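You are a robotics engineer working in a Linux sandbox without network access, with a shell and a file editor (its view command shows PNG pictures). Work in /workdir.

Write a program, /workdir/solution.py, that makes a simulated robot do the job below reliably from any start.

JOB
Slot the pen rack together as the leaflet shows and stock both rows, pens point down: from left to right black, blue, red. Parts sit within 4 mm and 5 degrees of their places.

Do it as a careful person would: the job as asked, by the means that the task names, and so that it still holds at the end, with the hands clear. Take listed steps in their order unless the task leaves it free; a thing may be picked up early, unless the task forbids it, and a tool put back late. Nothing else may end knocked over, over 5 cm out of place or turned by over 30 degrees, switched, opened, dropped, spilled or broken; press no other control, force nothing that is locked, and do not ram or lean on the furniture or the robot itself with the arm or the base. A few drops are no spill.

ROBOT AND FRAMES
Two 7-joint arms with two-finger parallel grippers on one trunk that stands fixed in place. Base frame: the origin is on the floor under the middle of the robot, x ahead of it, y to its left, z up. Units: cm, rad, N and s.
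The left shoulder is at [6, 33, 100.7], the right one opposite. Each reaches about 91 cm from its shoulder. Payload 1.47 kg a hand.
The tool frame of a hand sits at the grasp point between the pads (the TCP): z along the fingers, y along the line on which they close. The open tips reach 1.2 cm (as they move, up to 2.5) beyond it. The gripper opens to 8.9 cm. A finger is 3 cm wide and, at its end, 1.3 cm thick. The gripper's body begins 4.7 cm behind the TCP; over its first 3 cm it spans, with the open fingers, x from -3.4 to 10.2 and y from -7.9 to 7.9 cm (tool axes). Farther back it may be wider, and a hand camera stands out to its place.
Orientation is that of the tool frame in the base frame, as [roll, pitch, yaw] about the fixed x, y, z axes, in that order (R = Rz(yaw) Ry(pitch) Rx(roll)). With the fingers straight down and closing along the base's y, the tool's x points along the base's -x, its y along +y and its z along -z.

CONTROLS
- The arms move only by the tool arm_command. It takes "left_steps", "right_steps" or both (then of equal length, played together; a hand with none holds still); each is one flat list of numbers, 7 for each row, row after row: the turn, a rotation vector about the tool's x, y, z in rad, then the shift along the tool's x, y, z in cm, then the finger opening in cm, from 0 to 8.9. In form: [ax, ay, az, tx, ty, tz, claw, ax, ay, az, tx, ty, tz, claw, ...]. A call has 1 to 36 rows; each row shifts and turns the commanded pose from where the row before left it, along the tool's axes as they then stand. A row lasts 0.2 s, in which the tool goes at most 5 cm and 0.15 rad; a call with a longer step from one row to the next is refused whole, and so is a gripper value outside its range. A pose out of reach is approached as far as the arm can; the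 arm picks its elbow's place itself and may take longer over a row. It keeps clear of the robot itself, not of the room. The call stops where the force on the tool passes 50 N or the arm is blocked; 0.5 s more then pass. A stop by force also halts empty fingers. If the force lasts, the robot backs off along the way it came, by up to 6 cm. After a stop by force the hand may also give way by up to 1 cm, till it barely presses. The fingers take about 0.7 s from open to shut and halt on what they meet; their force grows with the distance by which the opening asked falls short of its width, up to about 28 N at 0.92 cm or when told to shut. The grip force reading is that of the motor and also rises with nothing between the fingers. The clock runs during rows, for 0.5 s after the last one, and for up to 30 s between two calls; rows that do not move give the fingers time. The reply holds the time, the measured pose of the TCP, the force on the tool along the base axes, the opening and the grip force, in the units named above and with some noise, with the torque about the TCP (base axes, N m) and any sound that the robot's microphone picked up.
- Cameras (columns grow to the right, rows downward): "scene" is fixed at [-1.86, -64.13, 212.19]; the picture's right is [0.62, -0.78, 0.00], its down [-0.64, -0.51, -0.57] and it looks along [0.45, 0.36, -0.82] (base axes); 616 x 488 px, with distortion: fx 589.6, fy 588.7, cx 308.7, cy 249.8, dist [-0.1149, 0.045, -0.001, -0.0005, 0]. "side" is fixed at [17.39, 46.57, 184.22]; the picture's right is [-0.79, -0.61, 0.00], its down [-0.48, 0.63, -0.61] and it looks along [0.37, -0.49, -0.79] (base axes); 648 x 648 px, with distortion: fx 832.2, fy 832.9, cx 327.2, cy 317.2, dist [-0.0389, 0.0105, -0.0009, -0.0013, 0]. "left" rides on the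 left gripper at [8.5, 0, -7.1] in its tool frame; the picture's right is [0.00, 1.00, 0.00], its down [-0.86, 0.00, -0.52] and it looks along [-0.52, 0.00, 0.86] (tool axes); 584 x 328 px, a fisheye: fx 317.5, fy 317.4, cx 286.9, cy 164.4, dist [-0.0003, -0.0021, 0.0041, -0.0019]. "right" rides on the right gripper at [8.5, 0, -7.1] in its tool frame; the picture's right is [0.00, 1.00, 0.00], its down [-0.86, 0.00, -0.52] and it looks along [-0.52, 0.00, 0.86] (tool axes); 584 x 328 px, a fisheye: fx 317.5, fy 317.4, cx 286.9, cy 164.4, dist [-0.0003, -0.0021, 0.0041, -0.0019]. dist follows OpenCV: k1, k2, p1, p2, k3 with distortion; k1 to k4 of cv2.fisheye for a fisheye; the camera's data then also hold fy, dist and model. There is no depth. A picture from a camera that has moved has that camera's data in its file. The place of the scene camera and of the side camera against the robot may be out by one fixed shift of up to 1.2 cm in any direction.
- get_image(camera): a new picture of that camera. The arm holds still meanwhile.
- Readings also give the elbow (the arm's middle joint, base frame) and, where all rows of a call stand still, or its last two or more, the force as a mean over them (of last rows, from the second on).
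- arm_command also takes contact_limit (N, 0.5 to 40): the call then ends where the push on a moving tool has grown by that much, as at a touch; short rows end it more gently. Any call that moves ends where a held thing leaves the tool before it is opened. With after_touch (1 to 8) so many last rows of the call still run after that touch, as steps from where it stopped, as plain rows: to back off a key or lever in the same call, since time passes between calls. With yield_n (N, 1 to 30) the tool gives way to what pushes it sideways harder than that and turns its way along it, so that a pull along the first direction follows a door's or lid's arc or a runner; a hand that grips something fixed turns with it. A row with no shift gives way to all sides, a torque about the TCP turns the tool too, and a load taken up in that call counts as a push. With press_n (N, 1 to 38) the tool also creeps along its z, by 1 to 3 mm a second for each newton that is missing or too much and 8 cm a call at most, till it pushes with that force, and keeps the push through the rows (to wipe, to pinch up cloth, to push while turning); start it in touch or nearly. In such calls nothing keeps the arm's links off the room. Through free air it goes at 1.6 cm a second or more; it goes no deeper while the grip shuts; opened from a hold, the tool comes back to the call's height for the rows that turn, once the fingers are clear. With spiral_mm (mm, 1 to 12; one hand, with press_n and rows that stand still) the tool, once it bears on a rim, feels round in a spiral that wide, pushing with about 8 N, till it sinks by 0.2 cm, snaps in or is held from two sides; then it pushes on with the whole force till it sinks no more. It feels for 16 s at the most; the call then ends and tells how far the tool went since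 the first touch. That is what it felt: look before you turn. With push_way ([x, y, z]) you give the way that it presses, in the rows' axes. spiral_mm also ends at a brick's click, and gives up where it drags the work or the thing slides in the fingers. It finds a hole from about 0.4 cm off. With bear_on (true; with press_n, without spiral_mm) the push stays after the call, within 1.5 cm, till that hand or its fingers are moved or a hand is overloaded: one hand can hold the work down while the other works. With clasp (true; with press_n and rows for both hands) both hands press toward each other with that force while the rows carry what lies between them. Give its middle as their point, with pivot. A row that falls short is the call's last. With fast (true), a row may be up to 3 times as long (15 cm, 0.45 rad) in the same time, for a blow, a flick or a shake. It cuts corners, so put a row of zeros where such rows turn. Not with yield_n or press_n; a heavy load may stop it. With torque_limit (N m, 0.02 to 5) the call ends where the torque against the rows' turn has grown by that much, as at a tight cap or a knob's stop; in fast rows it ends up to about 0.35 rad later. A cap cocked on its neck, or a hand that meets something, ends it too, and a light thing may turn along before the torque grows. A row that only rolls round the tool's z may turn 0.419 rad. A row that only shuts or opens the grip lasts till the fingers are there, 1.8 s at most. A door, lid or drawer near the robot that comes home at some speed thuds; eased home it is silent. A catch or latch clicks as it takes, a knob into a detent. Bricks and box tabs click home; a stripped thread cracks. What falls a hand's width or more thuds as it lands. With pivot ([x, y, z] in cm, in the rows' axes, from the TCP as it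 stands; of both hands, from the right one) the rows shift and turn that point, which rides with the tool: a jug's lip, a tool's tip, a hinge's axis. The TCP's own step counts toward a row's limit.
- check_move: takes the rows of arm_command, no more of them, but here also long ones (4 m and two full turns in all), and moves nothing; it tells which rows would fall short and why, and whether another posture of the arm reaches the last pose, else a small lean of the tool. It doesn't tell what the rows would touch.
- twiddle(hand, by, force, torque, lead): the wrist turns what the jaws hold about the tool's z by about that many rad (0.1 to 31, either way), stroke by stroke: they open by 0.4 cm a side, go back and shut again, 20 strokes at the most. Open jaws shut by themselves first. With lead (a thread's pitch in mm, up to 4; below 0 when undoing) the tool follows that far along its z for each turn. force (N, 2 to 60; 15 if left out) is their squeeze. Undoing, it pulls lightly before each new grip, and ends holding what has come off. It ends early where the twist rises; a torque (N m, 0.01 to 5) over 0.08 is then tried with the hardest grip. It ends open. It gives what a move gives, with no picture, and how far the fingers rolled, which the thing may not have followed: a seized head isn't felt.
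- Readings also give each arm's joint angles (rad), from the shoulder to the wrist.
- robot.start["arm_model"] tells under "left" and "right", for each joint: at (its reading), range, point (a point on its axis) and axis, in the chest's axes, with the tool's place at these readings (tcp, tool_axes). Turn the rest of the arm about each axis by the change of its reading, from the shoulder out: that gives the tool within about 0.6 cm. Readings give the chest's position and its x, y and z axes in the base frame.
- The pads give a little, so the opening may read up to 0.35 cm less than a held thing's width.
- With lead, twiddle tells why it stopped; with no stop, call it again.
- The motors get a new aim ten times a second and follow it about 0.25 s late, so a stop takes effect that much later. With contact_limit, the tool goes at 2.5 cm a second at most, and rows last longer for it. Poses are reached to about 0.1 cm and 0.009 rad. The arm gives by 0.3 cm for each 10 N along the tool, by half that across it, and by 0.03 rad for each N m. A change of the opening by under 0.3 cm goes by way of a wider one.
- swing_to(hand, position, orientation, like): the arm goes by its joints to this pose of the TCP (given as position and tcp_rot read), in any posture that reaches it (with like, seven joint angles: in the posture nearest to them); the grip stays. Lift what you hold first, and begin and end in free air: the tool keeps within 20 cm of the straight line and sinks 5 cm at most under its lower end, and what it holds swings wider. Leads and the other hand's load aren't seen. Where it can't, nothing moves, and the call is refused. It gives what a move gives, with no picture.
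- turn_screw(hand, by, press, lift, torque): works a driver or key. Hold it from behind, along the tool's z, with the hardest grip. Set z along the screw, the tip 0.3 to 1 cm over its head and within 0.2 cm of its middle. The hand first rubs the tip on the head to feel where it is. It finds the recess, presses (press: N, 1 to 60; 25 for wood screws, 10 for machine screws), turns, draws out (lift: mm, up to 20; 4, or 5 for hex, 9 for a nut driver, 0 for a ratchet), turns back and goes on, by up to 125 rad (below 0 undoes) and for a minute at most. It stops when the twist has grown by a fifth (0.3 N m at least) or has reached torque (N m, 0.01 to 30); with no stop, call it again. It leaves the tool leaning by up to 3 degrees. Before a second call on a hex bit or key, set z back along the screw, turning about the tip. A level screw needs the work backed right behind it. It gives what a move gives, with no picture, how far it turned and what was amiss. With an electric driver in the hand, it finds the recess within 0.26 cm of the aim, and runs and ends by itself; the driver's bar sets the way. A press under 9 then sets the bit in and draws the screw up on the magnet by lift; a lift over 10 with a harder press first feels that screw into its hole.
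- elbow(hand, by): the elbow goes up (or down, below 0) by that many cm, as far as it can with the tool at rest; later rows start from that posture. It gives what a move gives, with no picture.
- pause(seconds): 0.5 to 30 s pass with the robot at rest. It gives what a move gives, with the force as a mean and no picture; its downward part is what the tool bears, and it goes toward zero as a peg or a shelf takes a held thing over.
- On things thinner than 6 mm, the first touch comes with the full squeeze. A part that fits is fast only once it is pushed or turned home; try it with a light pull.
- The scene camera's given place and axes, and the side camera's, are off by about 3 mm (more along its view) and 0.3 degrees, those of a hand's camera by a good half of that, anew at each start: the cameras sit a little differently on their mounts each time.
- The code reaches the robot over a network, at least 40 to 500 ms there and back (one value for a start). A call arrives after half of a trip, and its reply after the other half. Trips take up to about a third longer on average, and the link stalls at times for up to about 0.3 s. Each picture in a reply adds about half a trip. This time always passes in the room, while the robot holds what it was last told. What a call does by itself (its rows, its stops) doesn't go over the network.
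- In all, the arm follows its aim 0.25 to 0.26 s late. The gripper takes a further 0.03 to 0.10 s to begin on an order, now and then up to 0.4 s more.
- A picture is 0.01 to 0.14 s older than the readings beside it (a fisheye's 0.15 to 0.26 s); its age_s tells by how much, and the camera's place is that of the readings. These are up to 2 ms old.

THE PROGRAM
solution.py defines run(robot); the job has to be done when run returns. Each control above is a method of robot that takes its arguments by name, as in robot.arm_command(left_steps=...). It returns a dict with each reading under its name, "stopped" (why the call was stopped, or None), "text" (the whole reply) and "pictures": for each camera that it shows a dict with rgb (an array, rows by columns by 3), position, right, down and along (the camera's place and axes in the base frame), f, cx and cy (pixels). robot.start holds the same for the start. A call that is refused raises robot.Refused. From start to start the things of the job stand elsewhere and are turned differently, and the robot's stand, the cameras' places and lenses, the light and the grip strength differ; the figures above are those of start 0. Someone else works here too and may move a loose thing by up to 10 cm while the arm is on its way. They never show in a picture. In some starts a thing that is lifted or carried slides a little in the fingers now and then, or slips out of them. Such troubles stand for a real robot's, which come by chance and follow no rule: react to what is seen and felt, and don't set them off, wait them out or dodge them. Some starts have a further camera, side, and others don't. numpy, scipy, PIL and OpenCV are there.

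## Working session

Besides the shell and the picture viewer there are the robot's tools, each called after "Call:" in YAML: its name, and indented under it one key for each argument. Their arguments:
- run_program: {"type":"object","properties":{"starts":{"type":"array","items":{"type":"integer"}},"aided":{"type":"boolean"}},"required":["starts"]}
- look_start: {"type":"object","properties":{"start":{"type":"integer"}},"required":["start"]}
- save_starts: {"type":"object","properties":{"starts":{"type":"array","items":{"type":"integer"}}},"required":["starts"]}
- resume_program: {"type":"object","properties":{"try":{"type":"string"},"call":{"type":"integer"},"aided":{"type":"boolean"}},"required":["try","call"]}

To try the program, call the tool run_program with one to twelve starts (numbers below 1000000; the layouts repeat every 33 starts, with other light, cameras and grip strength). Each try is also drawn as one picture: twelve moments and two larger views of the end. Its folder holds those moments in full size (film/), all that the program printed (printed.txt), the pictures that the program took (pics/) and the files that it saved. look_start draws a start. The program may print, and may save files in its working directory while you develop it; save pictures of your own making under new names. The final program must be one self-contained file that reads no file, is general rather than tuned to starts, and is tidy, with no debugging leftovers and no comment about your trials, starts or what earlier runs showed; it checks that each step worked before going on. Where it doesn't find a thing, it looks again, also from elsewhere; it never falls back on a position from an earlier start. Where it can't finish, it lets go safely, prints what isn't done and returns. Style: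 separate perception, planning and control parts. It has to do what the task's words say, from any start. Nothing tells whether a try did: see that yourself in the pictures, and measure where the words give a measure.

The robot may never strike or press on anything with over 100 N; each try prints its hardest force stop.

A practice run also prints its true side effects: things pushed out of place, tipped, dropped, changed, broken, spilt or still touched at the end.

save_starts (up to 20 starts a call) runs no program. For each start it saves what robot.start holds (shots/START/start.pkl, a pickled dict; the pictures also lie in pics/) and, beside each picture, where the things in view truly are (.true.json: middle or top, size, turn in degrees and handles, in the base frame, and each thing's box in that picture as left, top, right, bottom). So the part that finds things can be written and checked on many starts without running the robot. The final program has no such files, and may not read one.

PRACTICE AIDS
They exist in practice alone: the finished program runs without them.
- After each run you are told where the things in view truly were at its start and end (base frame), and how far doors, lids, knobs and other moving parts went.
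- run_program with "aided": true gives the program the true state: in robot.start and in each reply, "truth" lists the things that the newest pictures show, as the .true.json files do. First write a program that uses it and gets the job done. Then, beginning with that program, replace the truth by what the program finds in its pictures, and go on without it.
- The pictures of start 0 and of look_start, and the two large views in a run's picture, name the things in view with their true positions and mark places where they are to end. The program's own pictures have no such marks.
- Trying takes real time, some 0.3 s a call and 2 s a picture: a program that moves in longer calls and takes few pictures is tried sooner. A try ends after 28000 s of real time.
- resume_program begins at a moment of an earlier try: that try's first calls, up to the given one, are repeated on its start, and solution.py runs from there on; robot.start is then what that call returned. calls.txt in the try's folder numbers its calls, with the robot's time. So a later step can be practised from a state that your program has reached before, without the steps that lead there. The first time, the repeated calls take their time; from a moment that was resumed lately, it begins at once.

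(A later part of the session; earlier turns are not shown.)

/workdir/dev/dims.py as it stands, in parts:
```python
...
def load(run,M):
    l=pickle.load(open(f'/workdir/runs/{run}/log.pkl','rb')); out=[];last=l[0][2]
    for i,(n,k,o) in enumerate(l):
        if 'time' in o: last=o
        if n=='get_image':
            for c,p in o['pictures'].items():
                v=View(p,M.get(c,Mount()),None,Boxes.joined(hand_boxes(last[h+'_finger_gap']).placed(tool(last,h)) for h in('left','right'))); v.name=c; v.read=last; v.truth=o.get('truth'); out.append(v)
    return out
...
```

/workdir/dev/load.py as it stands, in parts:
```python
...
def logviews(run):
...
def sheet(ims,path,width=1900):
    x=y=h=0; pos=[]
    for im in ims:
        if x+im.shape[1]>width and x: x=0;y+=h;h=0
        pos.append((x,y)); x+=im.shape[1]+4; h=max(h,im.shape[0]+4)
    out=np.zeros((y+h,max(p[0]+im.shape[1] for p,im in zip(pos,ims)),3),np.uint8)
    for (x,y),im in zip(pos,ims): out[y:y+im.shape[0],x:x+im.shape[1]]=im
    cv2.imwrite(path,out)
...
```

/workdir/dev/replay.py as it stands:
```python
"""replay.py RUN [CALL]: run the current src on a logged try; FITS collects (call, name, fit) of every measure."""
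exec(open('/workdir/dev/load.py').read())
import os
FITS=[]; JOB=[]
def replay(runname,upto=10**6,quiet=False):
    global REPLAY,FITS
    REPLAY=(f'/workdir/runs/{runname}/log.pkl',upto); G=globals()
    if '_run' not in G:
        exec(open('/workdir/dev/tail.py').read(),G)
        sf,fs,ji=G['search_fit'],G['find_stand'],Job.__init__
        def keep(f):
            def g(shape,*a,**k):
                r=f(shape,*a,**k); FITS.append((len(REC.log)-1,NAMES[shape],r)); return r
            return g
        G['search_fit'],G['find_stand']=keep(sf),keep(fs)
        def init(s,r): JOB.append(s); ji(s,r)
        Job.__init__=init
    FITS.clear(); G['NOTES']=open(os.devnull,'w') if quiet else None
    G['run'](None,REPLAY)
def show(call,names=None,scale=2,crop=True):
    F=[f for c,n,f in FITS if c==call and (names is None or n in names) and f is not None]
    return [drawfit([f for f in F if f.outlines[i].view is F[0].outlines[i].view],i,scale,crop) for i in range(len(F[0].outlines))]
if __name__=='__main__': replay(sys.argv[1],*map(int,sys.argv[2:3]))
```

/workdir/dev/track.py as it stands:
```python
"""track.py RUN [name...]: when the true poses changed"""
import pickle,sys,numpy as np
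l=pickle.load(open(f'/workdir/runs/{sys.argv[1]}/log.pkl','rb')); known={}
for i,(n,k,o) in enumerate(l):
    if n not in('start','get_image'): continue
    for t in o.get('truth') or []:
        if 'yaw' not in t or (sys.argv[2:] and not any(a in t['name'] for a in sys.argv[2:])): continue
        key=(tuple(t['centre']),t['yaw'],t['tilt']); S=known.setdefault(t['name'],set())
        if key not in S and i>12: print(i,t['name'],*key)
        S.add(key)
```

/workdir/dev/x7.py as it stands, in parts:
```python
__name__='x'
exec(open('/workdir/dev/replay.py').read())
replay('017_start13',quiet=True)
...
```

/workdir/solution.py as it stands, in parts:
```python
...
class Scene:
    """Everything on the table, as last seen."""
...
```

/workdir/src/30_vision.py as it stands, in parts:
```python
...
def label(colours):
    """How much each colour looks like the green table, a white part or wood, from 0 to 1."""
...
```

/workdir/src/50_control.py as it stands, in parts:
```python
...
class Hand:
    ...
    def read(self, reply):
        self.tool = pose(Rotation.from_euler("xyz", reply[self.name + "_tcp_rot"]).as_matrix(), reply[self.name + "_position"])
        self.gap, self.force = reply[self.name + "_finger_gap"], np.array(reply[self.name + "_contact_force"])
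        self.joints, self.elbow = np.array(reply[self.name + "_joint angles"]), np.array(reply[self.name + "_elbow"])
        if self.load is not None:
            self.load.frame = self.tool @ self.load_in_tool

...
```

```bash
cd /workdir && n=$(grep -n "has left" runs/019_start1/notes.txt | head -1 | cut -d: -f1); sed -n $((n-14)),$((n+3))p runs/019_start1/notes.txt | cut -c1-260; grep -n "fell short" -B5 runs/019_start1/notes.txt | cut -c1-220 | head -12
python3 - <<'E'
import pickle
l=pickle.load(open('/workdir/runs/019_start1/log.pkl','rb'))
for i,(n,k,o) in enumerate(l):
    if 'left the tool' in str(o.get('stopped')):
        for j in range(i-2,i+2):
            n,k,o=l[j]
            print(j,n,{a:(len(b)//7 if 'steps' in a else b) for a,b in k.items()},{a:o.get(a) for a in ('time','left_position','left_finger_gap','left_finger_force','left_contact_force','left_moment','stopped')})
        print(l[i][2]['text'][:1500])
E
```

```text
[109 201s] l travel 1 [  41.52   42.21  111.26 -179.91   -0.11   -0.11] q [-0.89 -0.43  0.49  1.98  0.2   1.54 -0.45]
[110 202s] swung [-0.26 -0.38  0.01  2.01  0.    1.52 -0.26]
[112 206s] l travel 1 [ 60.09  28.54  91.49 129.77 -13.69 -19.19] q [-0.24  0.53 -0.    1.63  0.82  1.47 -0.99]
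[113 206s] measure panel holder [61.65 26.64 73.98  0.04 -0.01  0.07] d [ 0.02  0.01 -0.01  0.03 -0.04  0.12] [63] [67] 0.88
[113 206s] measure side panel [ 61.62  26.62  74.56   0.1    0.39 -90.26] d [-0.02 -0.02 -0.04  0.46  0.16 -0.14] [102] [143] 0.69
[115 210s] l travel 1 [  61.63   23.24   91.21 -179.79    0.52  -90.41] q [ 0.15  0.36  0.03  1.73 -0.02  1.05 -1.39]
[116 210s] measure panel holder [61.64 26.64 73.98  0.02 -0.02  0.03] d [-0.    0.01 -0.   -0.02 -0.01 -0.04] [63 45] [67 56] 0.84
[116 210s] measure side panel [ 61.64  26.66  74.63  -0.1    0.19 -90.08] d [-0.03  0.02  0.07 -0.21 -0.17  0.21] [101 104] [144 111] 0.79
[117 212s] trim [ 0.02 -0.06  0.07] [-0.19 -0.01  0.19]
[118 215s] l arm_c {'contact_limit': 3.0} [61.53 23.49 86.08] F [-0.1 -0.6  0.1] gap 2.43 
[118 215s] at [-0.07  0.12  0.14  0.01  0.08 -0.19]
[119 216s] gripped 0.53 [-0.4 -0.6  0.3] [-0.07  0.13  0.13  0.01  0.19  0.33]
[121 219s] measure side panel [ 61.82  26.61  78.15   0.18   0.69 -90.48] d [ 0.02 -0.02  0.13  0.28 -0.5   0.07] [92] [99] 0.88
[123 222s] l arm_c {} [62.49 17.62 93.75] F [ 0.5 -0.5  1. ] gap 0.0 stopped in row 7 (left hand): the held thing left the tool; the commanded pose is now the measured one
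[123 222s] TROUBLE the side panel has left the left hand
[125 228s] l arm_c {'contact_limit': 8.0} [62.42 17.87 98.06] F [-0.8 -0.7  0.3] gap 0.41 
[127 231s] l travel 1 [ 63.62  21.12 109.93 179.68 -24.81  -0.92] q [ 0.33  0.05 -0.1   1.76 -0.1   0.91  0.26]
[130 234s] l travel 1 [  65.17   31.17  109.87 -179.97  -47.9   -26.01] q [ 0.28 -0.08 -0.31  2.06  0.74  0.5  -1.03]
347-[300 652s] pen black [ 58.66 -23.24  74.59  -0.05   0.04 -24.93] [45 44 40 20 57 62] [49 50 44 50 80 80] 0.75
348-[300 652s] TROUBLE no part for the left side panel is to be seen
349-[302 657s] l travel 1 [ 62.14  17.89 108.32 179.91 -24.87   0.29] q [-0.14  0.04  0.45  1.82 -0.18  0.88  0.4 ]
350-[305 660s] l travel 1 [  65.57   32.74  108.45 -179.68  -47.9   -25.1 ] q [-0.2  -0.05  0.14  2.06  0.83  0.5  -1.11]
351-[308 663s] r travel 1 [  61.94  -19.7   110.13 -179.51  -24.58   -0.29] q [-0.2   0.01  0.47  1.8  -0.14  0.93  0.33]
352:[311 666s] TROUBLE the right arm fell short of its goal
121 get_image {'camera': 'left'} {'time': None, 'left_position': None, 'left_finger_gap': None, 'left_finger_force': None, 'left_contact_force': None, 'left_moment': None, 'stopped': None}
122 check_move {'left_steps': 2} {'time': None, 'left_position': None, 'left_finger_gap': None, 'left_finger_force': None, 'left_contact_force': None, 'left_moment': None, 'stopped': None}
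123 arm_command {'left_steps': 17} {'time': 221.8, 'left_position': [62.49, 17.62, 93.75], 'left_finger_gap': 0.0, 'left_finger_force': 22.8, 'left_contact_force': [0.5, -0.5, 1.0], 'left_moment': [0.07, -0.05, 0.02], 'stopped': 'stopped in row 7 (left hand): the held thing left the tool; the commanded pose is now the measured one'}
124 arm_command {'left_steps': 1} {'time': 223.4, 'left_position': [62.49, 17.76, 93.62], 'left_finger_gap': 0.41, 'left_finger_force': 0.0, 'left_contact_force': [0.4, 0.0, -0.3], 'left_moment': [-0.01, -0.03, 0.01], 'stopped': None}
time: 221.8
left_position: [62.49, 17.62, 93.75]
left_tcp_rot: [3.14, -0.003, -0.986]
left_contact_force: [0.5, -0.5, 1.0]
left_moment: [0.07, -0.05, 0.02]
left_finger_gap: 0.0
left_finger_force: 22.8
left_joint angles: [0.272, 0.412, -0.009, 1.585, 0.009, 1.145, -0.726]
left_elbow: [21.73, 28.64, 125.5]
right_position: [41.53, -42.14, 110.82]
right_tcp_rot: [-3.14, 0.009, 0.005]
right_contact_force: [-0.4, 0.0, -0.5]
right_moment: [0.02, -0.03, 0.04]
right_finger_gap: 8.89
right_finger_force: 0.0
right_joint angles: [-0.031, -0.365, -0.173, 1.991, -0.061, 1.518, -0.194]
right_elbow: [0.49, -33.75, 130.12]
left joints allow a turn about the tool's z of: [2.443, -4.014]
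chest position: [0.01, -0.01, 100.7]
chest axes: [[1.0, 0.0, 0.0001], [0.0, 1.0, 0.0001], [-0.0001, -0.0001, 1.0]]
stopped in row 7 (left hand): the held thing left the tool; the commanded pose is now the measured one
```

```bash
cd /workdir && n=$(grep -n "no hand can" runs/019_start4/notes.txt | head -1 | cut -d: -f1); sed -n $((n-42)),$((n+1))p runs/019_start4/notes.txt | grep -v "trim" | cut -c1-220; grep SEATED runs/019_start4/notes.txt; ls runs/019_start4 runs/019_start4/film | head -40
```

```text
[345 560s] depths [1.96 1.81]
[350 565s] measure base [66.04  6.99 74.04 -0.05 -0.02  0.11] d [-0.    0.    0.   -0.01 -0.    0.01] [ 51 171] [ 73 228] 0.73
[350 565s] measure header [71.06  7.04 82.89 -0.19 -0.09  0.14] d [-0.17 -0.02 -0.09  0.72  0.4  -0.04] [129  62] [133  92] 0.83
[350 565s] SEATED header [-0.01  0.03  0.01] [-0.14 -0.07  0.03]
[350 565s] pick pen right 1.4 [ -0.44   0.    12.42 180.   -20.     0.  ] 1.1
[352 576s] l travel 3 [ 40.89  42.2  110.91 179.91   0.    -0.11] q [ 0.01 -0.4  -0.21  2.01 -0.08  1.52 -0.18]
[354 580s] r travel 1 [ 57.23 -23.64  93.38 154.7   -5.9   66.58] q [ 0.21 -0.02  0.    2.31 -0.4   0.46 -0.6 ]
[355 580s] measure pen block [ 65.31 -16.03  74.     0.     0.01  -9.4 ] d [ 0.01 -0.    0.01 -0.01  0.11  0.12] [33] [43] 0.69
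[355 580s] measure pen [ 62.21 -19.78  74.57  -0.24   0.08  -9.52] d [-0.12 -0.2   0.02 -0.77  0.59  0.  ] [70] [80] 0.82
[357 582s] r travel 1 [  61.97  -20.13   93.05 -179.91  -19.71   50.65] q [ 0.13  0.22  0.04  1.97  0.33  0.72 -0.94]
[358 582s] measure pen block [ 65.28 -16.06  73.99  -0.02   0.01  -9.44] d [-0.01 -0.03 -0.   -0.03  0.12  0.09] [33 67] [42 70] 0.85
[358 582s] measure pen [ 62.24 -19.81  74.53  -0.25   0.06  -9.44] d [ 0.04  0.01 -0.05  0.02 -0.14  0.  ] [69 63] [80 80] 0.8
[360 587s] r arm_c {'contact_limit': 3.0} [ 62.   -20.09  86.89] F [-1.   0.3 -0.5] gap 2.05 
[360 587s] at [-0.    0.01  0.07  0.31 -0.16 -0.05]
[361 588s] gripped 1.04 [0.1 0.1 0.7] [ 0.    0.01  0.06  0.31 -0.16 -0.05]
[364 596s] r travel 3 [ 67.24   6.95  97.42 179.68 -19.88   0.17] q [ 0.58  0.76  0.1   1.03 -0.31  1.09  0.75]
[367 600s] l travel 1 [ 66.53  20.11  92.11 119.58 -22.57   8.71] q [ 0.09  0.45 -0.2   1.87  1.45  1.11 -1.08]
[368 600s] measure base [66.03  7.02 74.01 -0.03 -0.03  0.12] d [-0.    0.02 -0.02  0.01 -0.01  0.  ] [45 55] [59 82] 0.68
[368 600s] measure hole plate [67.66  6.99 83.67 -0.15 -1.15  0.4 ] d [-0.1  -0.07 -0.    0.01 -0.84  0.44] [61 96] [ 67 117] 0.83
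[368 600s] measure pen [67.74  6.9  85.13 -0.14 -0.33  0.06] d [ 0.03  0.01 -0.07  0.15  0.29  0.05] [ 0 54] [ 0 72] 0.7
[368 600s] depths [-1.21]
[372 606s] r arm_c {'contact_limit': 2.0} [67.31  7.05 95.64] F [0.  0.  0.4] gap 1.04 
[372 606s] peck 0 0 [ 0.07  0.04 -0.57] [0.  0.  0.4]
[374 606s] measure base [66.02  6.99 74.01 -0.03 -0.03  0.15] d [-0.01 -0.02 -0.01  0.    0.01  0.04] [45 52] [57 80] 0.68
[374 606s] measure hole plate [67.66  6.97 83.65 -0.11 -1.15  0.45] d [ 0.01  0.   -0.01  0.03 -0.01  0.02] [47 87] [ 58 112] 0.77
[374 606s] measure pen [67.7   7.05 83.32  0.14  0.07  0.05] d [-0.03  0.02  0.02  0.16 -0.05  0.06] [ 0 57] [ 0 68] 0.78
[374 606s] depths [0.58]
[375 610s] r arm_c {'contact_limit': 3.0} [67.27  6.94 91.15] F [ 0.3 -0.7 -0.8] gap 1.04 
[376 613s] r arm_c {'contact_limit': 3.0} [67.28  6.98 90.72] F [-0.2  1.6  0.1] gap 1.04 stopped in row 9 (right hand): the force on the tool changed by as much as was asked; the commanded pose now lies on the row's lin
[376 613s] home 3.0 [-0.01 -0.02 -0.01  0.17  0.15  0.01] [-0.2  1.6  0.1]
[378 613s] measure base [66.03  6.99 74.   -0.03 -0.01  0.16] d [ 0.01 -0.   -0.   -0.    0.01  0.01] [49 52] [55 79] 0.73
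[378 613s] measure hole plate [67.64  6.98 83.64 -0.05 -1.06  0.46] d [-0.03  0.01 -0.01  0.07  0.08  0.  ] [25 86] [ 28 109] 0.78
[378 613s] measure pen [67.59  6.93 78.45  0.06  0.67  0.16] d [ 0.05  0.03 -0.03 -0.07 -0.54 -0.03] [ 0 20] [ 0 27] 0.62
[378 613s] depths [5.44]
[383 618s] measure base [66.03  6.99 74.01 -0.04 -0.02  0.17] d [-0.01  0.    0.   -0.   -0.01  0.01] [50 44] [80 53] 0.68
[383 618s] measure pen [67.69  6.8  78.38 -2.64  1.97  0.14] d [ 0.11 -0.14 -0.07 -2.7   1.31 -0.  ] [39 43] [66 69] 0.59
[383 618s] SEATED blue pen of the back row [ 0.02 -0.2  -0.03] [-2.6  2.   0. ]
[383 618s] pick pen left -inf [ -0.34   0.    12.46 180.   -15.     0.  ] 1.1
[383 618s] TROUBLE no hand can take the pen to its place
[384 624s] r arm_c {'contact_limit': 8.0} [67.3   6.95 96.47] F [ 0.2 -0.9  0. ] gap 2.12 
[155 268s] SEATED right side panel [0.05 0.02 0.03] [-0.01  0.01  0.08]
[196 327s] SEATED left side panel [0.06 0.04 0.  ] [ 0.43 -0.01  0.01]
[235 378s] SEATED front hole plate [-0.06 -0.07  0.  ] [ 0.05 -0.11 -0.04]
[275 436s] SEATED back hole plate [0.08 0.04 0.01] [-0.12 -0.27 -0.16]
[350 565s] SEATED header [-0.01  0.03  0.01] [-0.14 -0.07  0.03]
[383 618s] SEATED blue pen of the back row [ 0.02 -0.2  -0.03] [-2.6  2.   0. ]
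runs/019_start4:
calls.txt
film
film.png
log.pkl
notes.txt
pics
printed.txt
solution.py

runs/019_start4/film:
00_0s.png
01_48s.png
02_94s.png
03_137s.png
04_194s.png
05_278s.png
06_385s.png
07_537s.png
08_735s.png
09_864s.png
10_1015s.png
11_1130s.png
```

```bash
cd /workdir && python3 dev/track.py 019_start1 side | head; python3 - <<'E'
import pickle,cv2,numpy as np
l=pickle.load(open('/workdir/runs/019_start1/log.pkl','rb'))
ims=[]
for i in range(121,150):
    n,k,o=l[i]
    if n=='get_image': ims.append(list(o['pictures'].values())[0]['rgb'][...,::-1]); print(i,k)
ims=ims[:6]
cv2.imwrite('/workdir/v/a.png',np.vstack([np.hstack(ims[:3]),np.hstack(ims[3:6])]))
E
tail -12 runs/019_start1/printed.txt
```

```text
68 side panel (57.3, 26.6, 84.5) 0.0 0
71 side panel (61.1, -4.5, 82.4) -90.0 2
74 side panel (61.2, -4.5, 82.4) -90.0 3
79 side panel (61.0, -4.7, 82.6) -90.0 4
83 side panel (61.0, -4.6, 82.5) -90.0 4
87 side panel (60.9, -4.6, 81.9) -90.0 4
91 side panel (60.9, -4.6, 81.9) -90.0 3
95 side panel (61.0, -4.6, 81.6) -90.0 0
99 side panel (61.0, -4.6, 80.8) -90.0 0
104 side panel (61.0, -4.3, 80.8) -90.0 4
121 {'camera': 'left'}
128 {'camera': 'left'}
131 {'camera': 'left'}
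134 {'camera': 'right'}
137 {'camera': 'right'}
142 {'camera': 'left'}
146 {'camera': 'left'}
Trouble: the side panel has left the left hand. Looking again.
Trouble: no part for the left side panel is to be seen. Looking again.
Trouble: no part for the left side panel is to be seen. Looking again.
Trouble: no part for the left side panel is to be seen. Looking again.
Trouble: no part for the left side panel is to be seen. Looking again.
Trouble: no part for the left side panel is to be seen. Looking again.
Trouble: no part for the left side panel is to be seen. Looking again.
Trouble: the right arm fell short of its goal. Looking again.
Trouble: no part for the left side panel is to be seen. Looking again.
Trouble: no part for the left side panel is to be seen. Looking again.
Trouble: no part for the left side panel is to be seen. Looking again.
Trouble: no part for the left side panel is to be seen. Looking again.
```

View /workdir/v/a.png

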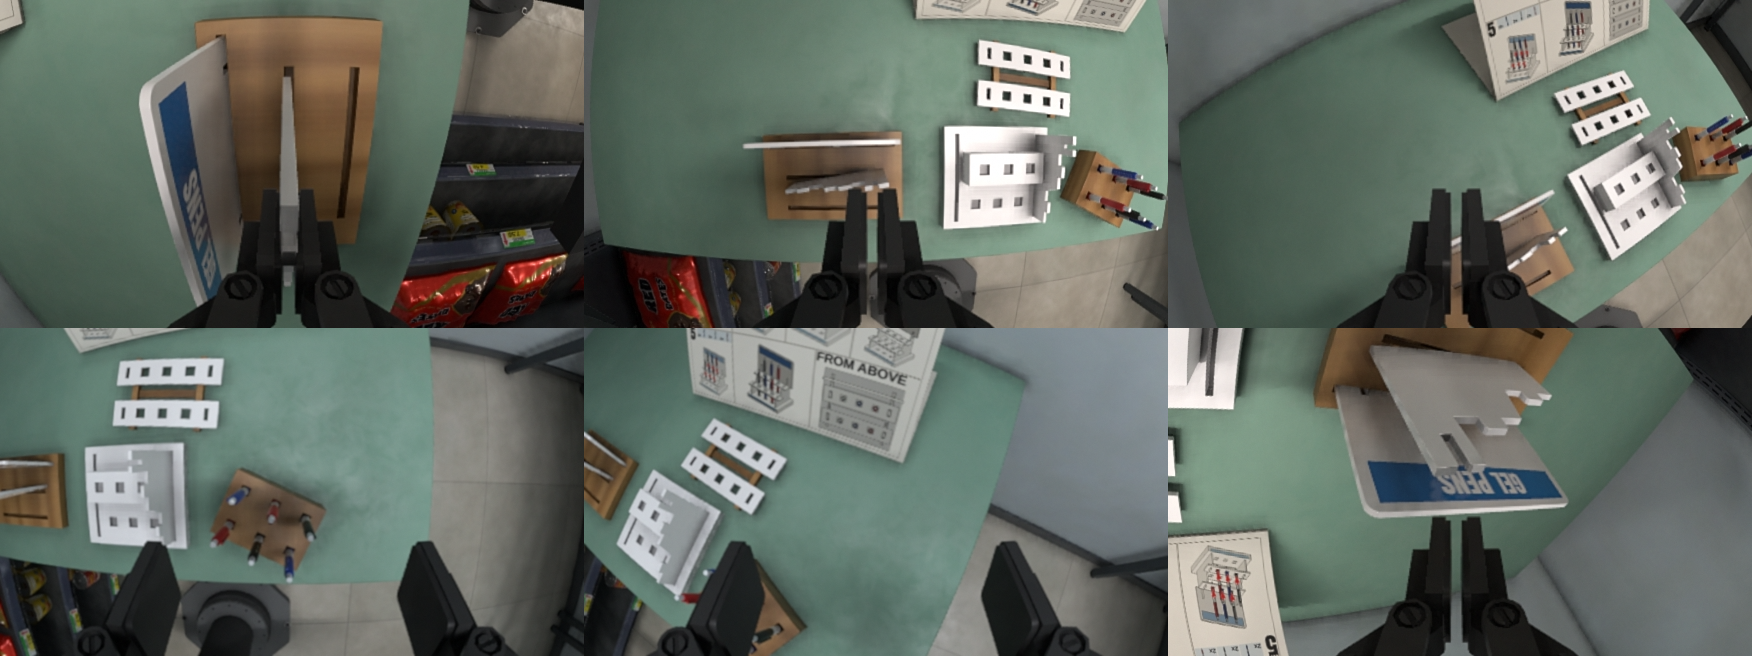

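View /workdir/runs/019_start4/film.png

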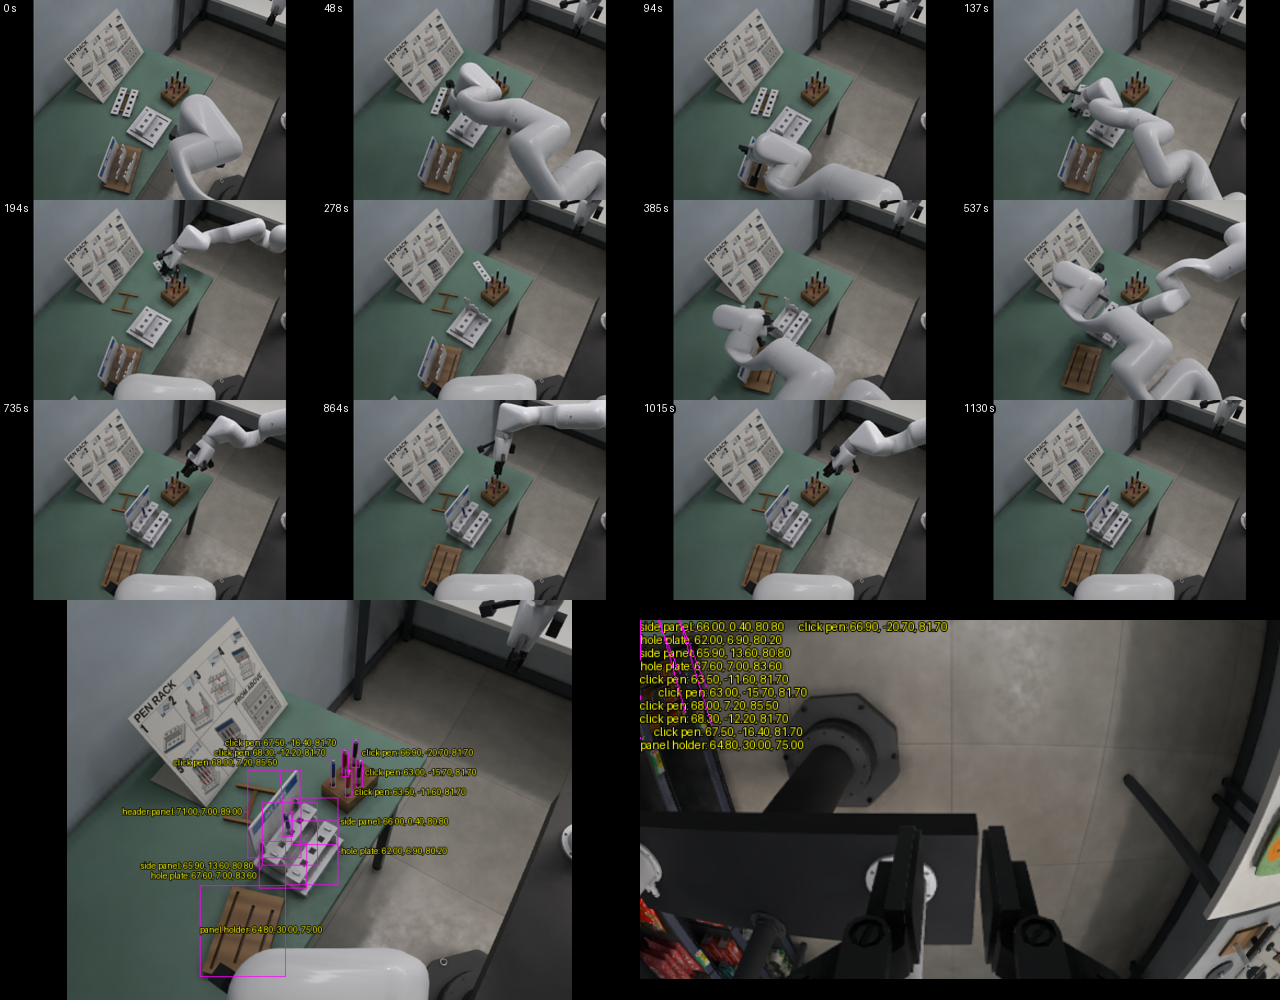

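```bash
cd /workdir && python3 - <<'E'
import pickle
l=pickle.load(open('/workdir/runs/019_start4/log.pkl','rb'))
for i in (383,382):
    for t in l[i][2].get('truth',[]): print(t)
E
cat runs/019_start4/printed.txt | tail -3; grep -l "left the tool\|has left" runs/*/notes.txt runs/*/printed.txt; ls runs
```

```text
{'name': 'side panel', 'centre': [66.0, 0.4, 80.8], 'size': [0.5, 12.9, 12.4], 'yaw': -90.0, 'tilt': 0, 'foot_top_z': [74.6, 87.0]}
{'name': 'hole plate', 'centre': [62.0, 6.9, 80.2], 'size': [16.6, 3.8, 0.5], 'yaw': -90.0, 'tilt': 0, 'foot_top_z': [80.0, 80.5]}
{'name': 'side panel', 'centre': [65.9, 13.6, 80.8], 'size': [0.5, 12.9, 12.4], 'yaw': -90.0, 'tilt': 0, 'foot_top_z': [74.6, 87.0]}
{'name': 'hole plate', 'centre': [67.6, 7.0, 83.6], 'size': [16.6, 3.8, 0.5], 'yaw': -90.0, 'tilt': 0, 'foot_top_z': [83.4, 83.9]}
{'name': 'header panel', 'centre': [71.0, 7.0, 89.0], 'size': [17.6, 0.5, 12.5], 'yaw': -90.0, 'tilt': 0, 'foot_top_z': [82.8, 95.3]}
{'name': 'click pen', 'centre': [63.5, -11.6, 81.7], 'size': [1.3, 1.1, 14.2], 'yaw': -100.0, 'tilt': 0, 'foot_top_z': [74.6, 88.8]}
{'name': 'click pen', 'centre': [63.0, -15.7, 81.7], 'size': [1.3, 1.1, 14.2], 'yaw': -30.0, 'tilt': 0, 'foot_top_z': [74.6, 88.8]}
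{'name': 'click pen', 'centre': [68.0, 7.2, 85.5], 'size': [1.3, 1.1, 14.2], 'yaw': -11.0, 'tilt': 3, 'foot_top_z': [78.4, 92.6]}
{'name': 'click pen', 'centre': [68.3, -12.2, 81.7], 'size': [1.3, 1.1, 14.2], 'yaw': 110.0, 'tilt': 0, 'foot_top_z': [74.6, 88.8]}
{'name': 'click pen', 'centre': [67.5, -16.4, 81.7], 'size': [1.3, 1.1, 14.2], 'yaw': -180.0, 'tilt': 0, 'foot_top_z': [74.6, 88.8]}
{'name': 'click pen', 'centre': [66.9, -20.7, 81.7], 'size': [1.3, 1.1, 14.2], 'yaw': -110.0, 'tilt': 0, 'foot_top_z': [74.6, 88.8]}
{'name': 'pen rack base', 'centre': [66.0, 7.0, 76.7], 'size': [17.0, 15.1, 5.4], 'yaw': -90.0, 'tilt': 0, 'foot_top_z': [74.0, 79.4]}
{'name': 'panel holder', 'centre': [64.8, 30.0, 75.0], 'size': [20.0, 12.5, 2.0], 'yaw': -71.0, 'tilt': 0, 'foot_top_z': [74.0, 76.0]}
{'name': 'plate rest', 'centre': [84.5, 2.0, 74.6], 'size': [11.4, 11.0, 1.2], 'yaw': -71.0, 'tilt': 0, 'foot_top_z': [74.0, 75.2]}
{'name': 'pen block', 'centre': [65.2, -16.0, 76.5], 'size': [12.5, 9.0, 5.0], 'yaw': -100.0, 'tilt': 0, 'foot_top_z': [74.0, 79.0]}
{'name': 'leaflet', 'centre': [104.9, -11.5, 87.3], 'size': [42.0, 19.3, 26.5], 'yaw': -86.0, 'tilt': 0, 'foot_top_z': [74.0, 100.5]}
{'name': 'side panel', 'centre': [66.0, 0.4, 80.8], 'size': [0.5, 12.9, 12.4], 'yaw': -90.0, 'tilt': 0, 'foot_top_z': [74.6, 87.0]}
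{'name': 'hole plate', 'centre': [62.0, 6.9, 80.2], 'size': [16.6, 3.8, 0.5], 'yaw': -90.0, 'tilt': 0, 'foot_top_z': [80.0, 80.5]}
{'name': 'side panel', 'centre': [65.9, 13.6, 80.8], 'size': [0.5, 12.9, 12.4], 'yaw': -90.0, 'tilt': 0, 'foot_top_z': [74.6, 87.0]}
{'name': 'hole plate', 'centre': [67.6, 7.0, 83.6], 'size': [16.6, 3.8, 0.5], 'yaw': -90.0, 'tilt': 0, 'foot_top_z': [83.4, 83.9]}
{'name': 'header panel', 'centre': [71.0, 7.0, 89.0], 'size': [17.6, 0.5, 12.5], 'yaw': -90.0, 'tilt': 0, 'foot_top_z': [82.8, 95.3]}
{'name': 'click pen', 'centre': [63.5, -11.6, 81.7], 'size': [1.3, 1.1, 14.2], 'yaw': -100.0, 'tilt': 0, 'foot_top_z': [74.6, 88.8]}
{'name': 'click pen', 'centre': [63.0, -15.7, 81.7], 'size': [1.3, 1.1, 14.2], 'yaw': -30.0, 'tilt': 0, 'foot_top_z': [74.6, 88.8]}
{'name': 'click pen', 'centre': [68.0, 7.2, 85.5], 'size': [1.3, 1.1, 14.2], 'yaw': -11.0, 'tilt': 3, 'foot_top_z': [78.4, 92.6]}
{'name': 'click pen', 'centre': [68.3, -12.2, 81.7], 'size': [1.3, 1.1, 14.2], 'yaw': 110.0, 'tilt': 0, 'foot_top_z': [74.6, 88.8]}
{'name': 'click pen', 'centre': [67.5, -16.4, 81.7], 'size': [1.3, 1.1, 14.2], 'yaw': -180.0, 'tilt': 0, 'foot_top_z': [74.6, 88.8]}
{'name': 'click pen', 'centre': [66.9, -20.7, 81.7], 'size': [1.3, 1.1, 14.2], 'yaw': -110.0, 'tilt': 0, 'foot_top_z': [74.6, 88.8]}
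{'name': 'pen rack base', 'centre': [66.0, 7.0, 76.7], 'size': [17.0, 15.1, 5.4], 'yaw': -90.0, 'tilt': 0, 'foot_top_z': [74.0, 79.4]}
{'name': 'panel holder', 'centre': [64.8, 30.0, 75.0], 'size': [20.0, 12.5, 2.0], 'yaw': -71.0, 'tilt': 0, 'foot_top_z': [74.0, 76.0]}
{'name': 'plate rest', 'centre': [84.5, 2.0, 74.6], 'size': [11.4, 11.0, 1.2], 'yaw': -71.0, 'tilt': 0, 'foot_top_z': [74.0, 75.2]}
{'name': 'pen block', 'centre': [65.2, -16.0, 76.5], 'size': [12.5, 9.0, 5.0], 'yaw': -100.0, 'tilt': 0, 'foot_top_z': [74.0, 79.0]}
{'name': 'leaflet', 'centre': [104.9, -11.5, 87.3], 'size': [42.0, 19.3, 26.5], 'yaw': -86.0, 'tilt': 0, 'foot_top_z': [74.0, 100.5]}
Trouble: no hand can take the pen to its place. Looking again.
Trouble: no hand can take the pen to its place. Looking again.
Trouble: no hand can take the pen to its place. Looking again.
runs/010_start20/notes.txt
runs/019_start1/notes.txt
runs/008_start20/printed.txt
runs/010_start20/printed.txt
runs/019_start1/printed.txt
003_start7
004_start1
005_start1
006_start1
007_start1
007_start4
008_start1
008_start13
008_start20
009_start0
009_start10
009_start11
009_start13
009_start16
009_start2
009_start20
009_start24
009_start29
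009_start31
009_start4
009_start6
010_start1
010_start13
010_start20
011_start1
012_start1
012_start13
012_start2
013_start1
013_start13
013_start2
014_start1
015_start1
016_start1
017_start1
017_start13
017_start4
018_start5
019_start1
019_start13
019_start4
```

```bash
cd /workdir && python3 - <<'E'
import pickle
for r in ('008_start20','010_start20'):
    l=pickle.load(open(f'/workdir/runs/{r}/log.pkl','rb'))
    for i,(n,k,o) in enumerate(l):
        if 'left the tool' in str(o.get('stopped')):
            for j in range(i-7,i+1):
                n,k,o=l[j]
                h='left' if 'left_steps' in k else 'right'
                print(r,j,n,{a:(len(b)//7 if 'steps' in a else b) for a,b in k.items()},[o.get(a) for a in ('time',h+'_position',h+'_finger_gap',h+'_contact_force','stopped')] if 'time' in o else '')
E
python3 dev/track.py 010_start20 plate side | tail -5; python3 dev/track.py 008_start20 plate side | tail -5;  python3 dev/track.py 008_start1 block | tail
```

```text
008_start20 32 get_image {'camera': 'left'} 
008_start20 33 arm_command {'left_steps': 7, 'contact_limit': 4} [79.5, [66.74, 6.81, 78.8], 6.28, [-0.1, -0.8, -0.2], None]
008_start20 34 arm_command {'left_steps': 3} [80.7, [66.73, 6.8, 78.79], 6.28, [-0.5, -0.9, 1.4], None]
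008_start20 35 arm_command {'left_steps': 7, 'contact_limit': 3} [82.5, [66.78, 6.81, 78.42], 6.28, [-0.5, 0.4, -0.3], "stopped in row 6 (left hand): the force on the tool changed by as much as was asked; the commanded pose now lies on the row's line, as far along as the tool got"]
008_start20 36 get_image {'camera': 'left'} 
008_start20 37 arm_command {'left_steps': 1} [84.2, [66.81, 6.83, 78.79], 0.03, [-1.4, 0.3, 7.9], None]
008_start20 38 get_image {'camera': 'left'} 
008_start20 39 arm_command {'left_steps': 7} [85.5, [66.78, 6.71, 79.44], 0.03, [1.3, 0.0, 0.9], 'stopped in row 3 (left hand): the held thing left the tool; the commanded pose is now the measured one']
010_start20 57 arm_command {'left_steps': 8} [118.6, [56.1, 28.21, 84.86], 3.06, [-6.6, -1.2, 11.3], None]
010_start20 58 arm_command {'left_steps': 3} [120.3, [56.1, 28.2, 84.62], 3.19, [-6.0, -2.8, 13.2], None]
010_start20 59 arm_command {'left_steps': 3} [121.5, [56.1, 28.2, 84.62], 3.19, [-6.4, -2.5, 13.0], None]
010_start20 60 arm_command {'left_steps': 8, 'contact_limit': 3} [122.5, [56.15, 28.26, 84.84], 3.1, [-1.9, -1.5, 4.3], "stopped in row 2 (left hand): the force on the tool changed by as much as was asked; the commanded pose now lies on the row's line, as far along as the tool got"]
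010_start20 61 get_image {'camera': 'left'} 
010_start20 62 arm_command {'left_steps': 1} [123.6, [56.17, 28.27, 84.89], 3.04, [-3.9, -1.5, 5.9], None]
010_start20 63 get_image {'camera': 'left'} 
010_start20 64 arm_command {'left_steps': 9} [125.3, [56.01, 28.36, 87.05], 0.0, [-0.5, 0.6, 0.4], 'stopped in row 5 (left hand): the held thing left the tool; the commanded pose is now the measured one']
55 hole plate (57.8, 32.9, 76.2) -88.0 180
55 side panel (60.8, 27.7, 80.8) -178.0 7
61 side panel (56.5, 27.8, 80.8) 2.0 8
61 hole plate (57.9, 32.9, 76.2) -88.0 180
61 side panel (60.9, 27.8, 80.8) -178.0 7
22 pen block (56.9, -17.6, 76.5) -104.0 0
24 pen block (56.7, -17.4, 76.5) -102.0 0
```

```bash
cd /workdir && cat > dev/x8.py <<'E'
__name__='x'
exec(open('/workdir/dev/replay.py').read())
replay('019_start13',380,quiet=True)
ims=show(357,['side panel','header'],scale=3,crop=False)+show(379,['side panel'],scale=3,crop=False)[1:]
ims=[ims[0][:700,300:1500],ims[1][:,200:1500],ims[2][:,200:1500]]
sheet(ims[1:2],'v/x8.png'); sheet([ims[0]],'v/x9.png')
E
OMP_NUM_THREADS=1 python3 dev/x8.py | tail -1
```

```text
ENDOFLOG end
```

View /workdir/v/x8.png

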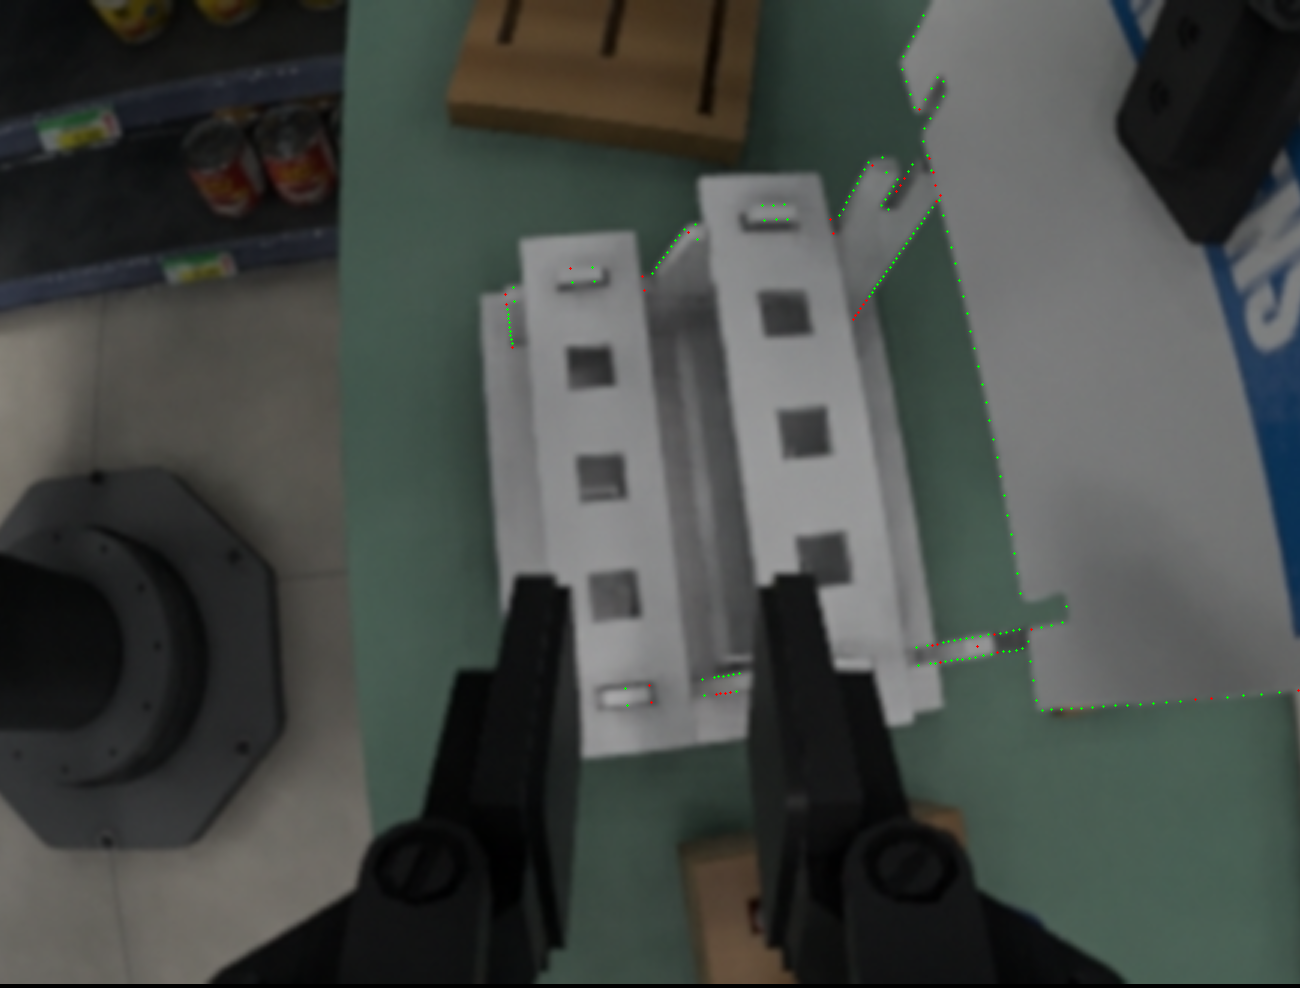

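View /workdir/v/x9.png

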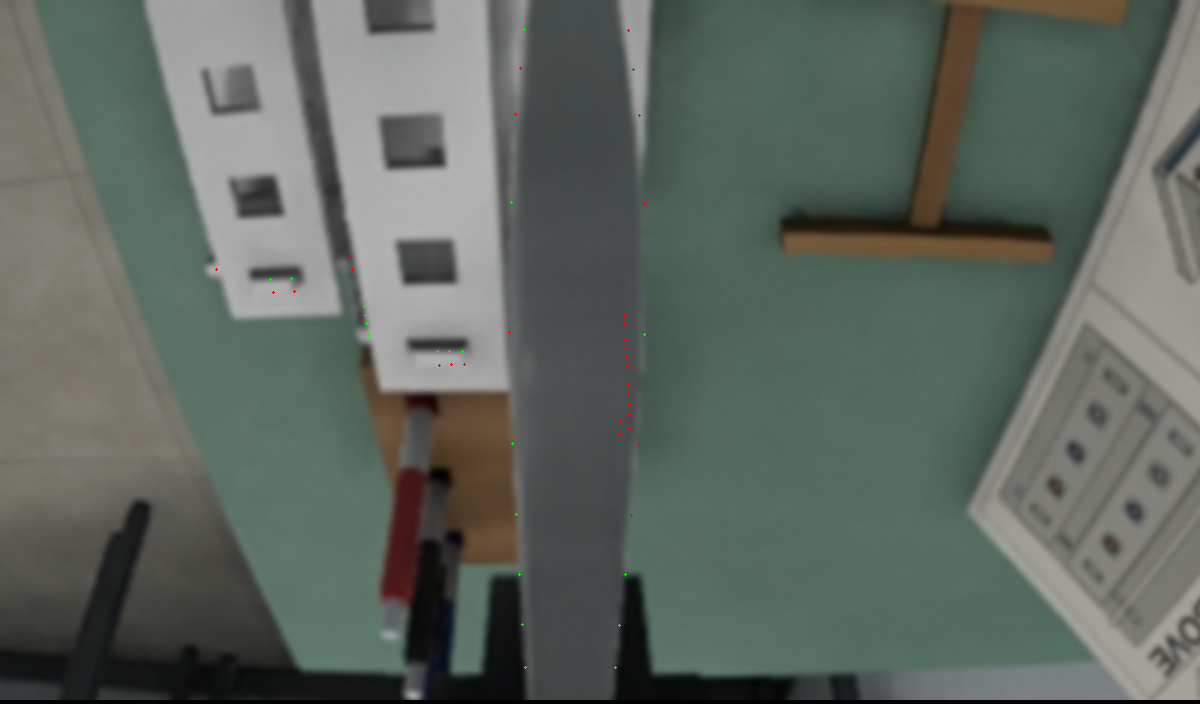

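```bash
cd /workdir && cp -r src /tmp/src_bak_3 && cat > dev/x9.py <<'E'
exec(open('/workdir/dev/load.py').read())
import os
for r in sorted(os.listdir('runs')):
    if not r.startswith(('009','013','017','018','019')): continue
    V,c,l=logviews(r); out=r
    for name in ('left','right'):
        v=[v for v in V if v.name==name][0]; im=v.image
        g=np.linalg.norm(im[:,1:]-im[:,:-1],axis=2); t=label(im)[...,0]>.9; t=cv2.erode(t.astype(np.uint8),np.ones((7,7)))[:,1:]>0
        g2=np.linalg.norm(im[:,3:]-im[:,:-3],axis=2); e=g[:,1:-1]>25
        out+=f' | {name} gain {v.camera.gains.round(2)} med {np.median(g[t]):.2f} p99 {np.percentile(g[t],99):.1f} all {np.median(g):.2f} top {np.percentile(g,99.7):.0f}'
    print(out)
E
python3 dev/x9.py
```

```text
009_start0 | left gain [0.98 1.   1.01] med 0.70 p99 6.7 all 0.96 top 101 | right gain [1.07 1.13 1.17] med 0.83 p99 4.5 all 1.22 top 87
009_start10 | left gain [0.95 1.   1.04] med 0.71 p99 4.5 all 1.01 top 83 | right gain [1.16 1.22 1.26] med 0.85 p99 4.0 all 1.20 top 68
009_start11 | left gain [1.   1.   0.99] med 0.71 p99 4.7 all 0.96 top 103 | right gain [1.   0.99 0.98] med 0.76 p99 3.7 all 1.15 top 71
009_start13 | left gain [1.02 1.01 0.98] med 0.68 p99 5.1 all 0.94 top 82 | right gain [1.1  1.09 1.07] med 0.78 p99 3.7 all 1.10 top 70
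009_start16 | left gain [0.88 0.86 0.85] med 0.62 p99 4.6 all 0.83 top 92 | right gain [1.04 1.03 1.05] med 0.78 p99 4.1 all 1.12 top 89
009_start2 | left gain [0.91 0.93 0.97] med 0.70 p99 4.6 all 0.97 top 99 | right gain [1.1  1.13 1.16] med 0.85 p99 4.6 all 1.23 top 91
009_start20 | left gain [1.19 1.14 1.08] med 0.74 p99 3.8 all 0.99 top 62 | right gain [1.24 1.24 1.2 ] med 0.87 p99 4.1 all 1.22 top 97
009_start24 | left gain [0.84 0.84 0.83] med 0.58 p99 3.5 all 0.92 top 68 | right gain [0.97 0.95 0.87] med 0.74 p99 4.0 all 1.12 top 70
009_start29 | left gain [0.96 0.93 0.94] med 0.67 p99 5.7 all 1.00 top 76 | right gain [0.85 0.81 0.82] med 0.74 p99 4.6 all 1.14 top 72
009_start31 | left gain [1.07 1.09 1.11] med 0.74 p99 4.9 all 1.00 top 84 | right gain [1.67 1.68 1.71] med 1.09 p99 4.8 all 1.42 top 67
009_start4 | left gain [1.   1.05 1.04] med 0.69 p99 4.6 all 1.00 top 59 | right gain [1.09 1.09 1.05] med 0.83 p99 4.4 all 1.19 top 73
009_start6 | left gain [1.03 1.03 1.03] med 0.71 p99 4.2 all 1.03 top 85 | right gain [1.1  1.09 1.1 ] med 0.78 p99 3.5 all 1.14 top 63
013_start1 | left gain [0.78 0.78 0.78] med 0.63 p99 4.1 all 0.85 top 91 | right gain [1.   0.98 0.96] med 0.74 p99 3.9 all 1.09 top 63
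013_start13 | left gain [1.02 1.01 0.98] med 0.69 p99 5.0 all 0.94 top 82 | right gain [1.11 1.1  1.09] med 0.79 p99 3.7 all 1.11 top 67
013_start2 | left gain [0.91 0.93 0.97] med 0.70 p99 4.6 all 0.97 top 99 | right gain [1.15 1.17 1.21] med 0.87 p99 4.6 all 1.25 top 91
017_start1 | left gain [0.79 0.79 0.8 ] med 0.59 p99 3.8 all 0.82 top 87 | right gain [0.93 0.91 0.89] med 0.72 p99 3.8 all 1.07 top 62
017_start13 | left gain [1.01 1.   0.97] med 0.68 p99 5.0 all 0.94 top 82 | right gain [0.97 0.96 0.95] med 0.74 p99 3.6 all 1.07 top 67
017_start4 | left gain [0.93 0.97 0.97] med 0.66 p99 4.4 all 0.97 top 60 | right gain [1.09 1.09 1.06] med 0.83 p99 4.4 all 1.20 top 73Traceback (most recent call last):
  File "/workdir/dev/x9.py", line 7, in <module>
    v=[v for v in V if v.name==name][0]; im=v.image
      ~~~~~~~~~~~~~~~~~~~~~~~~~~~~~~^^^
IndexError: list index out of range
```

```bash
cd /workdir && cat > dev/cases.py <<'E'
"""cases.py RUN...: replay with the run's own solution and store every Scene.measure call as plain data in v/cases_RUN.pkl"""
import sys,pickle,os,re
for run_ in sys.argv[1:]:
    src=open(f'/workdir/runs/{run_}/solution.py').read(); G={'__name__':'x'}; exec(compile(src,'sol','exec'),G); out=[]
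    V0=G['View'].__init__
    def vinit(s,*a,V0=V0,G=G,**k): V0(s,*a,**k); s.call=len(G['REC'].log)-1
    G['View'].__init__=vinit
    m0=G['Scene'].measure
    def measure(s,thing,views,*a,m0=m0,G=G,out=out,**k):
        T=s.things; ix=lambda t:None if t is None else T.index(t)
        things=[(t.name,t.frame.copy(),ix(t.carrier),t.seat and G['SEATS'].index(t.seat),t.grasp and (t.grasp.tool,t.grasp.opening,t.grasp.width,t.grasp.pinch),t.colour) for t in T]
        vs=[(v.call,v.given,v.blocked.frames,v.blocked.halves,v.camera.error.copy(),v.camera.gains) for v in views]
        out.append(dict(call=len(G['REC'].log)-1,things=things,thing=ix(thing),views=vs,args=a,kw=k,caller=sys._getframe(1).f_code.co_name))
        return m0(s,thing,views,*a,**k)
    G['Scene'].measure=measure; G['NOTES']=open(os.devnull,'w'); G['print']=lambda *a,**k:None
    G['run'](None,(f'/workdir/runs/{run_}/log.pkl',10**6))
    pickle.dump(out,open(f'/workdir/v/cases_{run_}.pkl','wb')); print(run_,len(out),len(G['REC'].log))
E
(OMP_NUM_THREADS=1 python3 dev/cases.py 019_start13 & OMP_NUM_THREADS=1 python3 dev/cases.py 019_start4; wait)
grep -c peck runs/019_start4/notes.txt; grep "peck\|SEATED" runs/019_start4/notes.txt | cut -c1-120
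```

```text
019_start13 301 697
019_start4 149 631
14
[128 240s] peck 0 0 [-0.37  0.04 -0.61 -0.34 -0.    0.28] [ 0.2  0.6 -1. ]
[132 245s] peck 1 0 [ 0.02 -0.   -0.56  0.02 -0.01 -0.41] [-1.1 -0.2 -0.6]
[136 249s] peck 1 1 [ 0.05  0.1  -0.48  0.05  0.05 -0.32] [-1.1  0.1  0.1]
[140 253s] peck 1 2 [ 0.04 -0.   -0.47  0.05  0.07  0.1 ] [-0.1  0.2 -0.1]
[144 258s] peck 1 3 [ 0.08  0.   -0.6   0.08 -0.07 -0.51] [-1.3 -0.5 -1.5]
[155 268s] SEATED right side panel [0.05 0.02 0.03] [-0.01  0.01  0.08]
[181 312s] peck 0 0 [-0.35 -0.02 -0.62 -0.32  0.04  0.25] [ 0.7  1.  -0.5]
[185 317s] peck 1 0 [ 0.1  -0.03 -0.62  0.1  -0.01 -0.6 ] [-1.8  0.   0.4]
[196 327s] SEATED left side panel [0.06 0.04 0.  ] [ 0.43 -0.01  0.01]
[221 365s] peck 0 0 [-0.09  0.05 -0.66 -0.08  0.11  0.22] [0.3 0.  0.4]
[225 369s] peck 1 0 [-0.04 -0.14 -0.63  0.01 -0.05 -0.64] [-1.3  0.3 -1.2]
[235 378s] SEATED front hole plate [-0.06 -0.07  0.  ] [ 0.05 -0.11 -0.04]
[261 423s] peck 0 0 [ 0.14  0.06 -0.56  0.15  0.04  0.3 ] [ 0.9 -0.8 -0.1]
[265 427s] peck 1 0 [ 0.06  0.04 -0.62  0.05  0.04 -0.65] [-0.4  0.6  0.3]
[275 436s] SEATED back hole plate [0.08 0.04 0.01] [-0.12 -0.27 -0.16]
[335 548s] peck 0 0 [-0.05  0.03 -0.62 -0.07  0.03  0.35] [ 0.9  0.5 -1.9]
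[339 554s] peck 1 0 [ 0.01  0.07 -0.54  0.    0.08 -0.42] [ 0.3  0.6 -1.9]
[350 565s] SEATED header [-0.01  0.03  0.01] [-0.14 -0.07  0.03]
[372 606s] peck 0 0 [ 0.07  0.04 -0.57] [0.  0.  0.4]
[383 618s] SEATED blue pen of the back row [ 0.02 -0.2  -0.03] [-2.6  2.   0. ]
```

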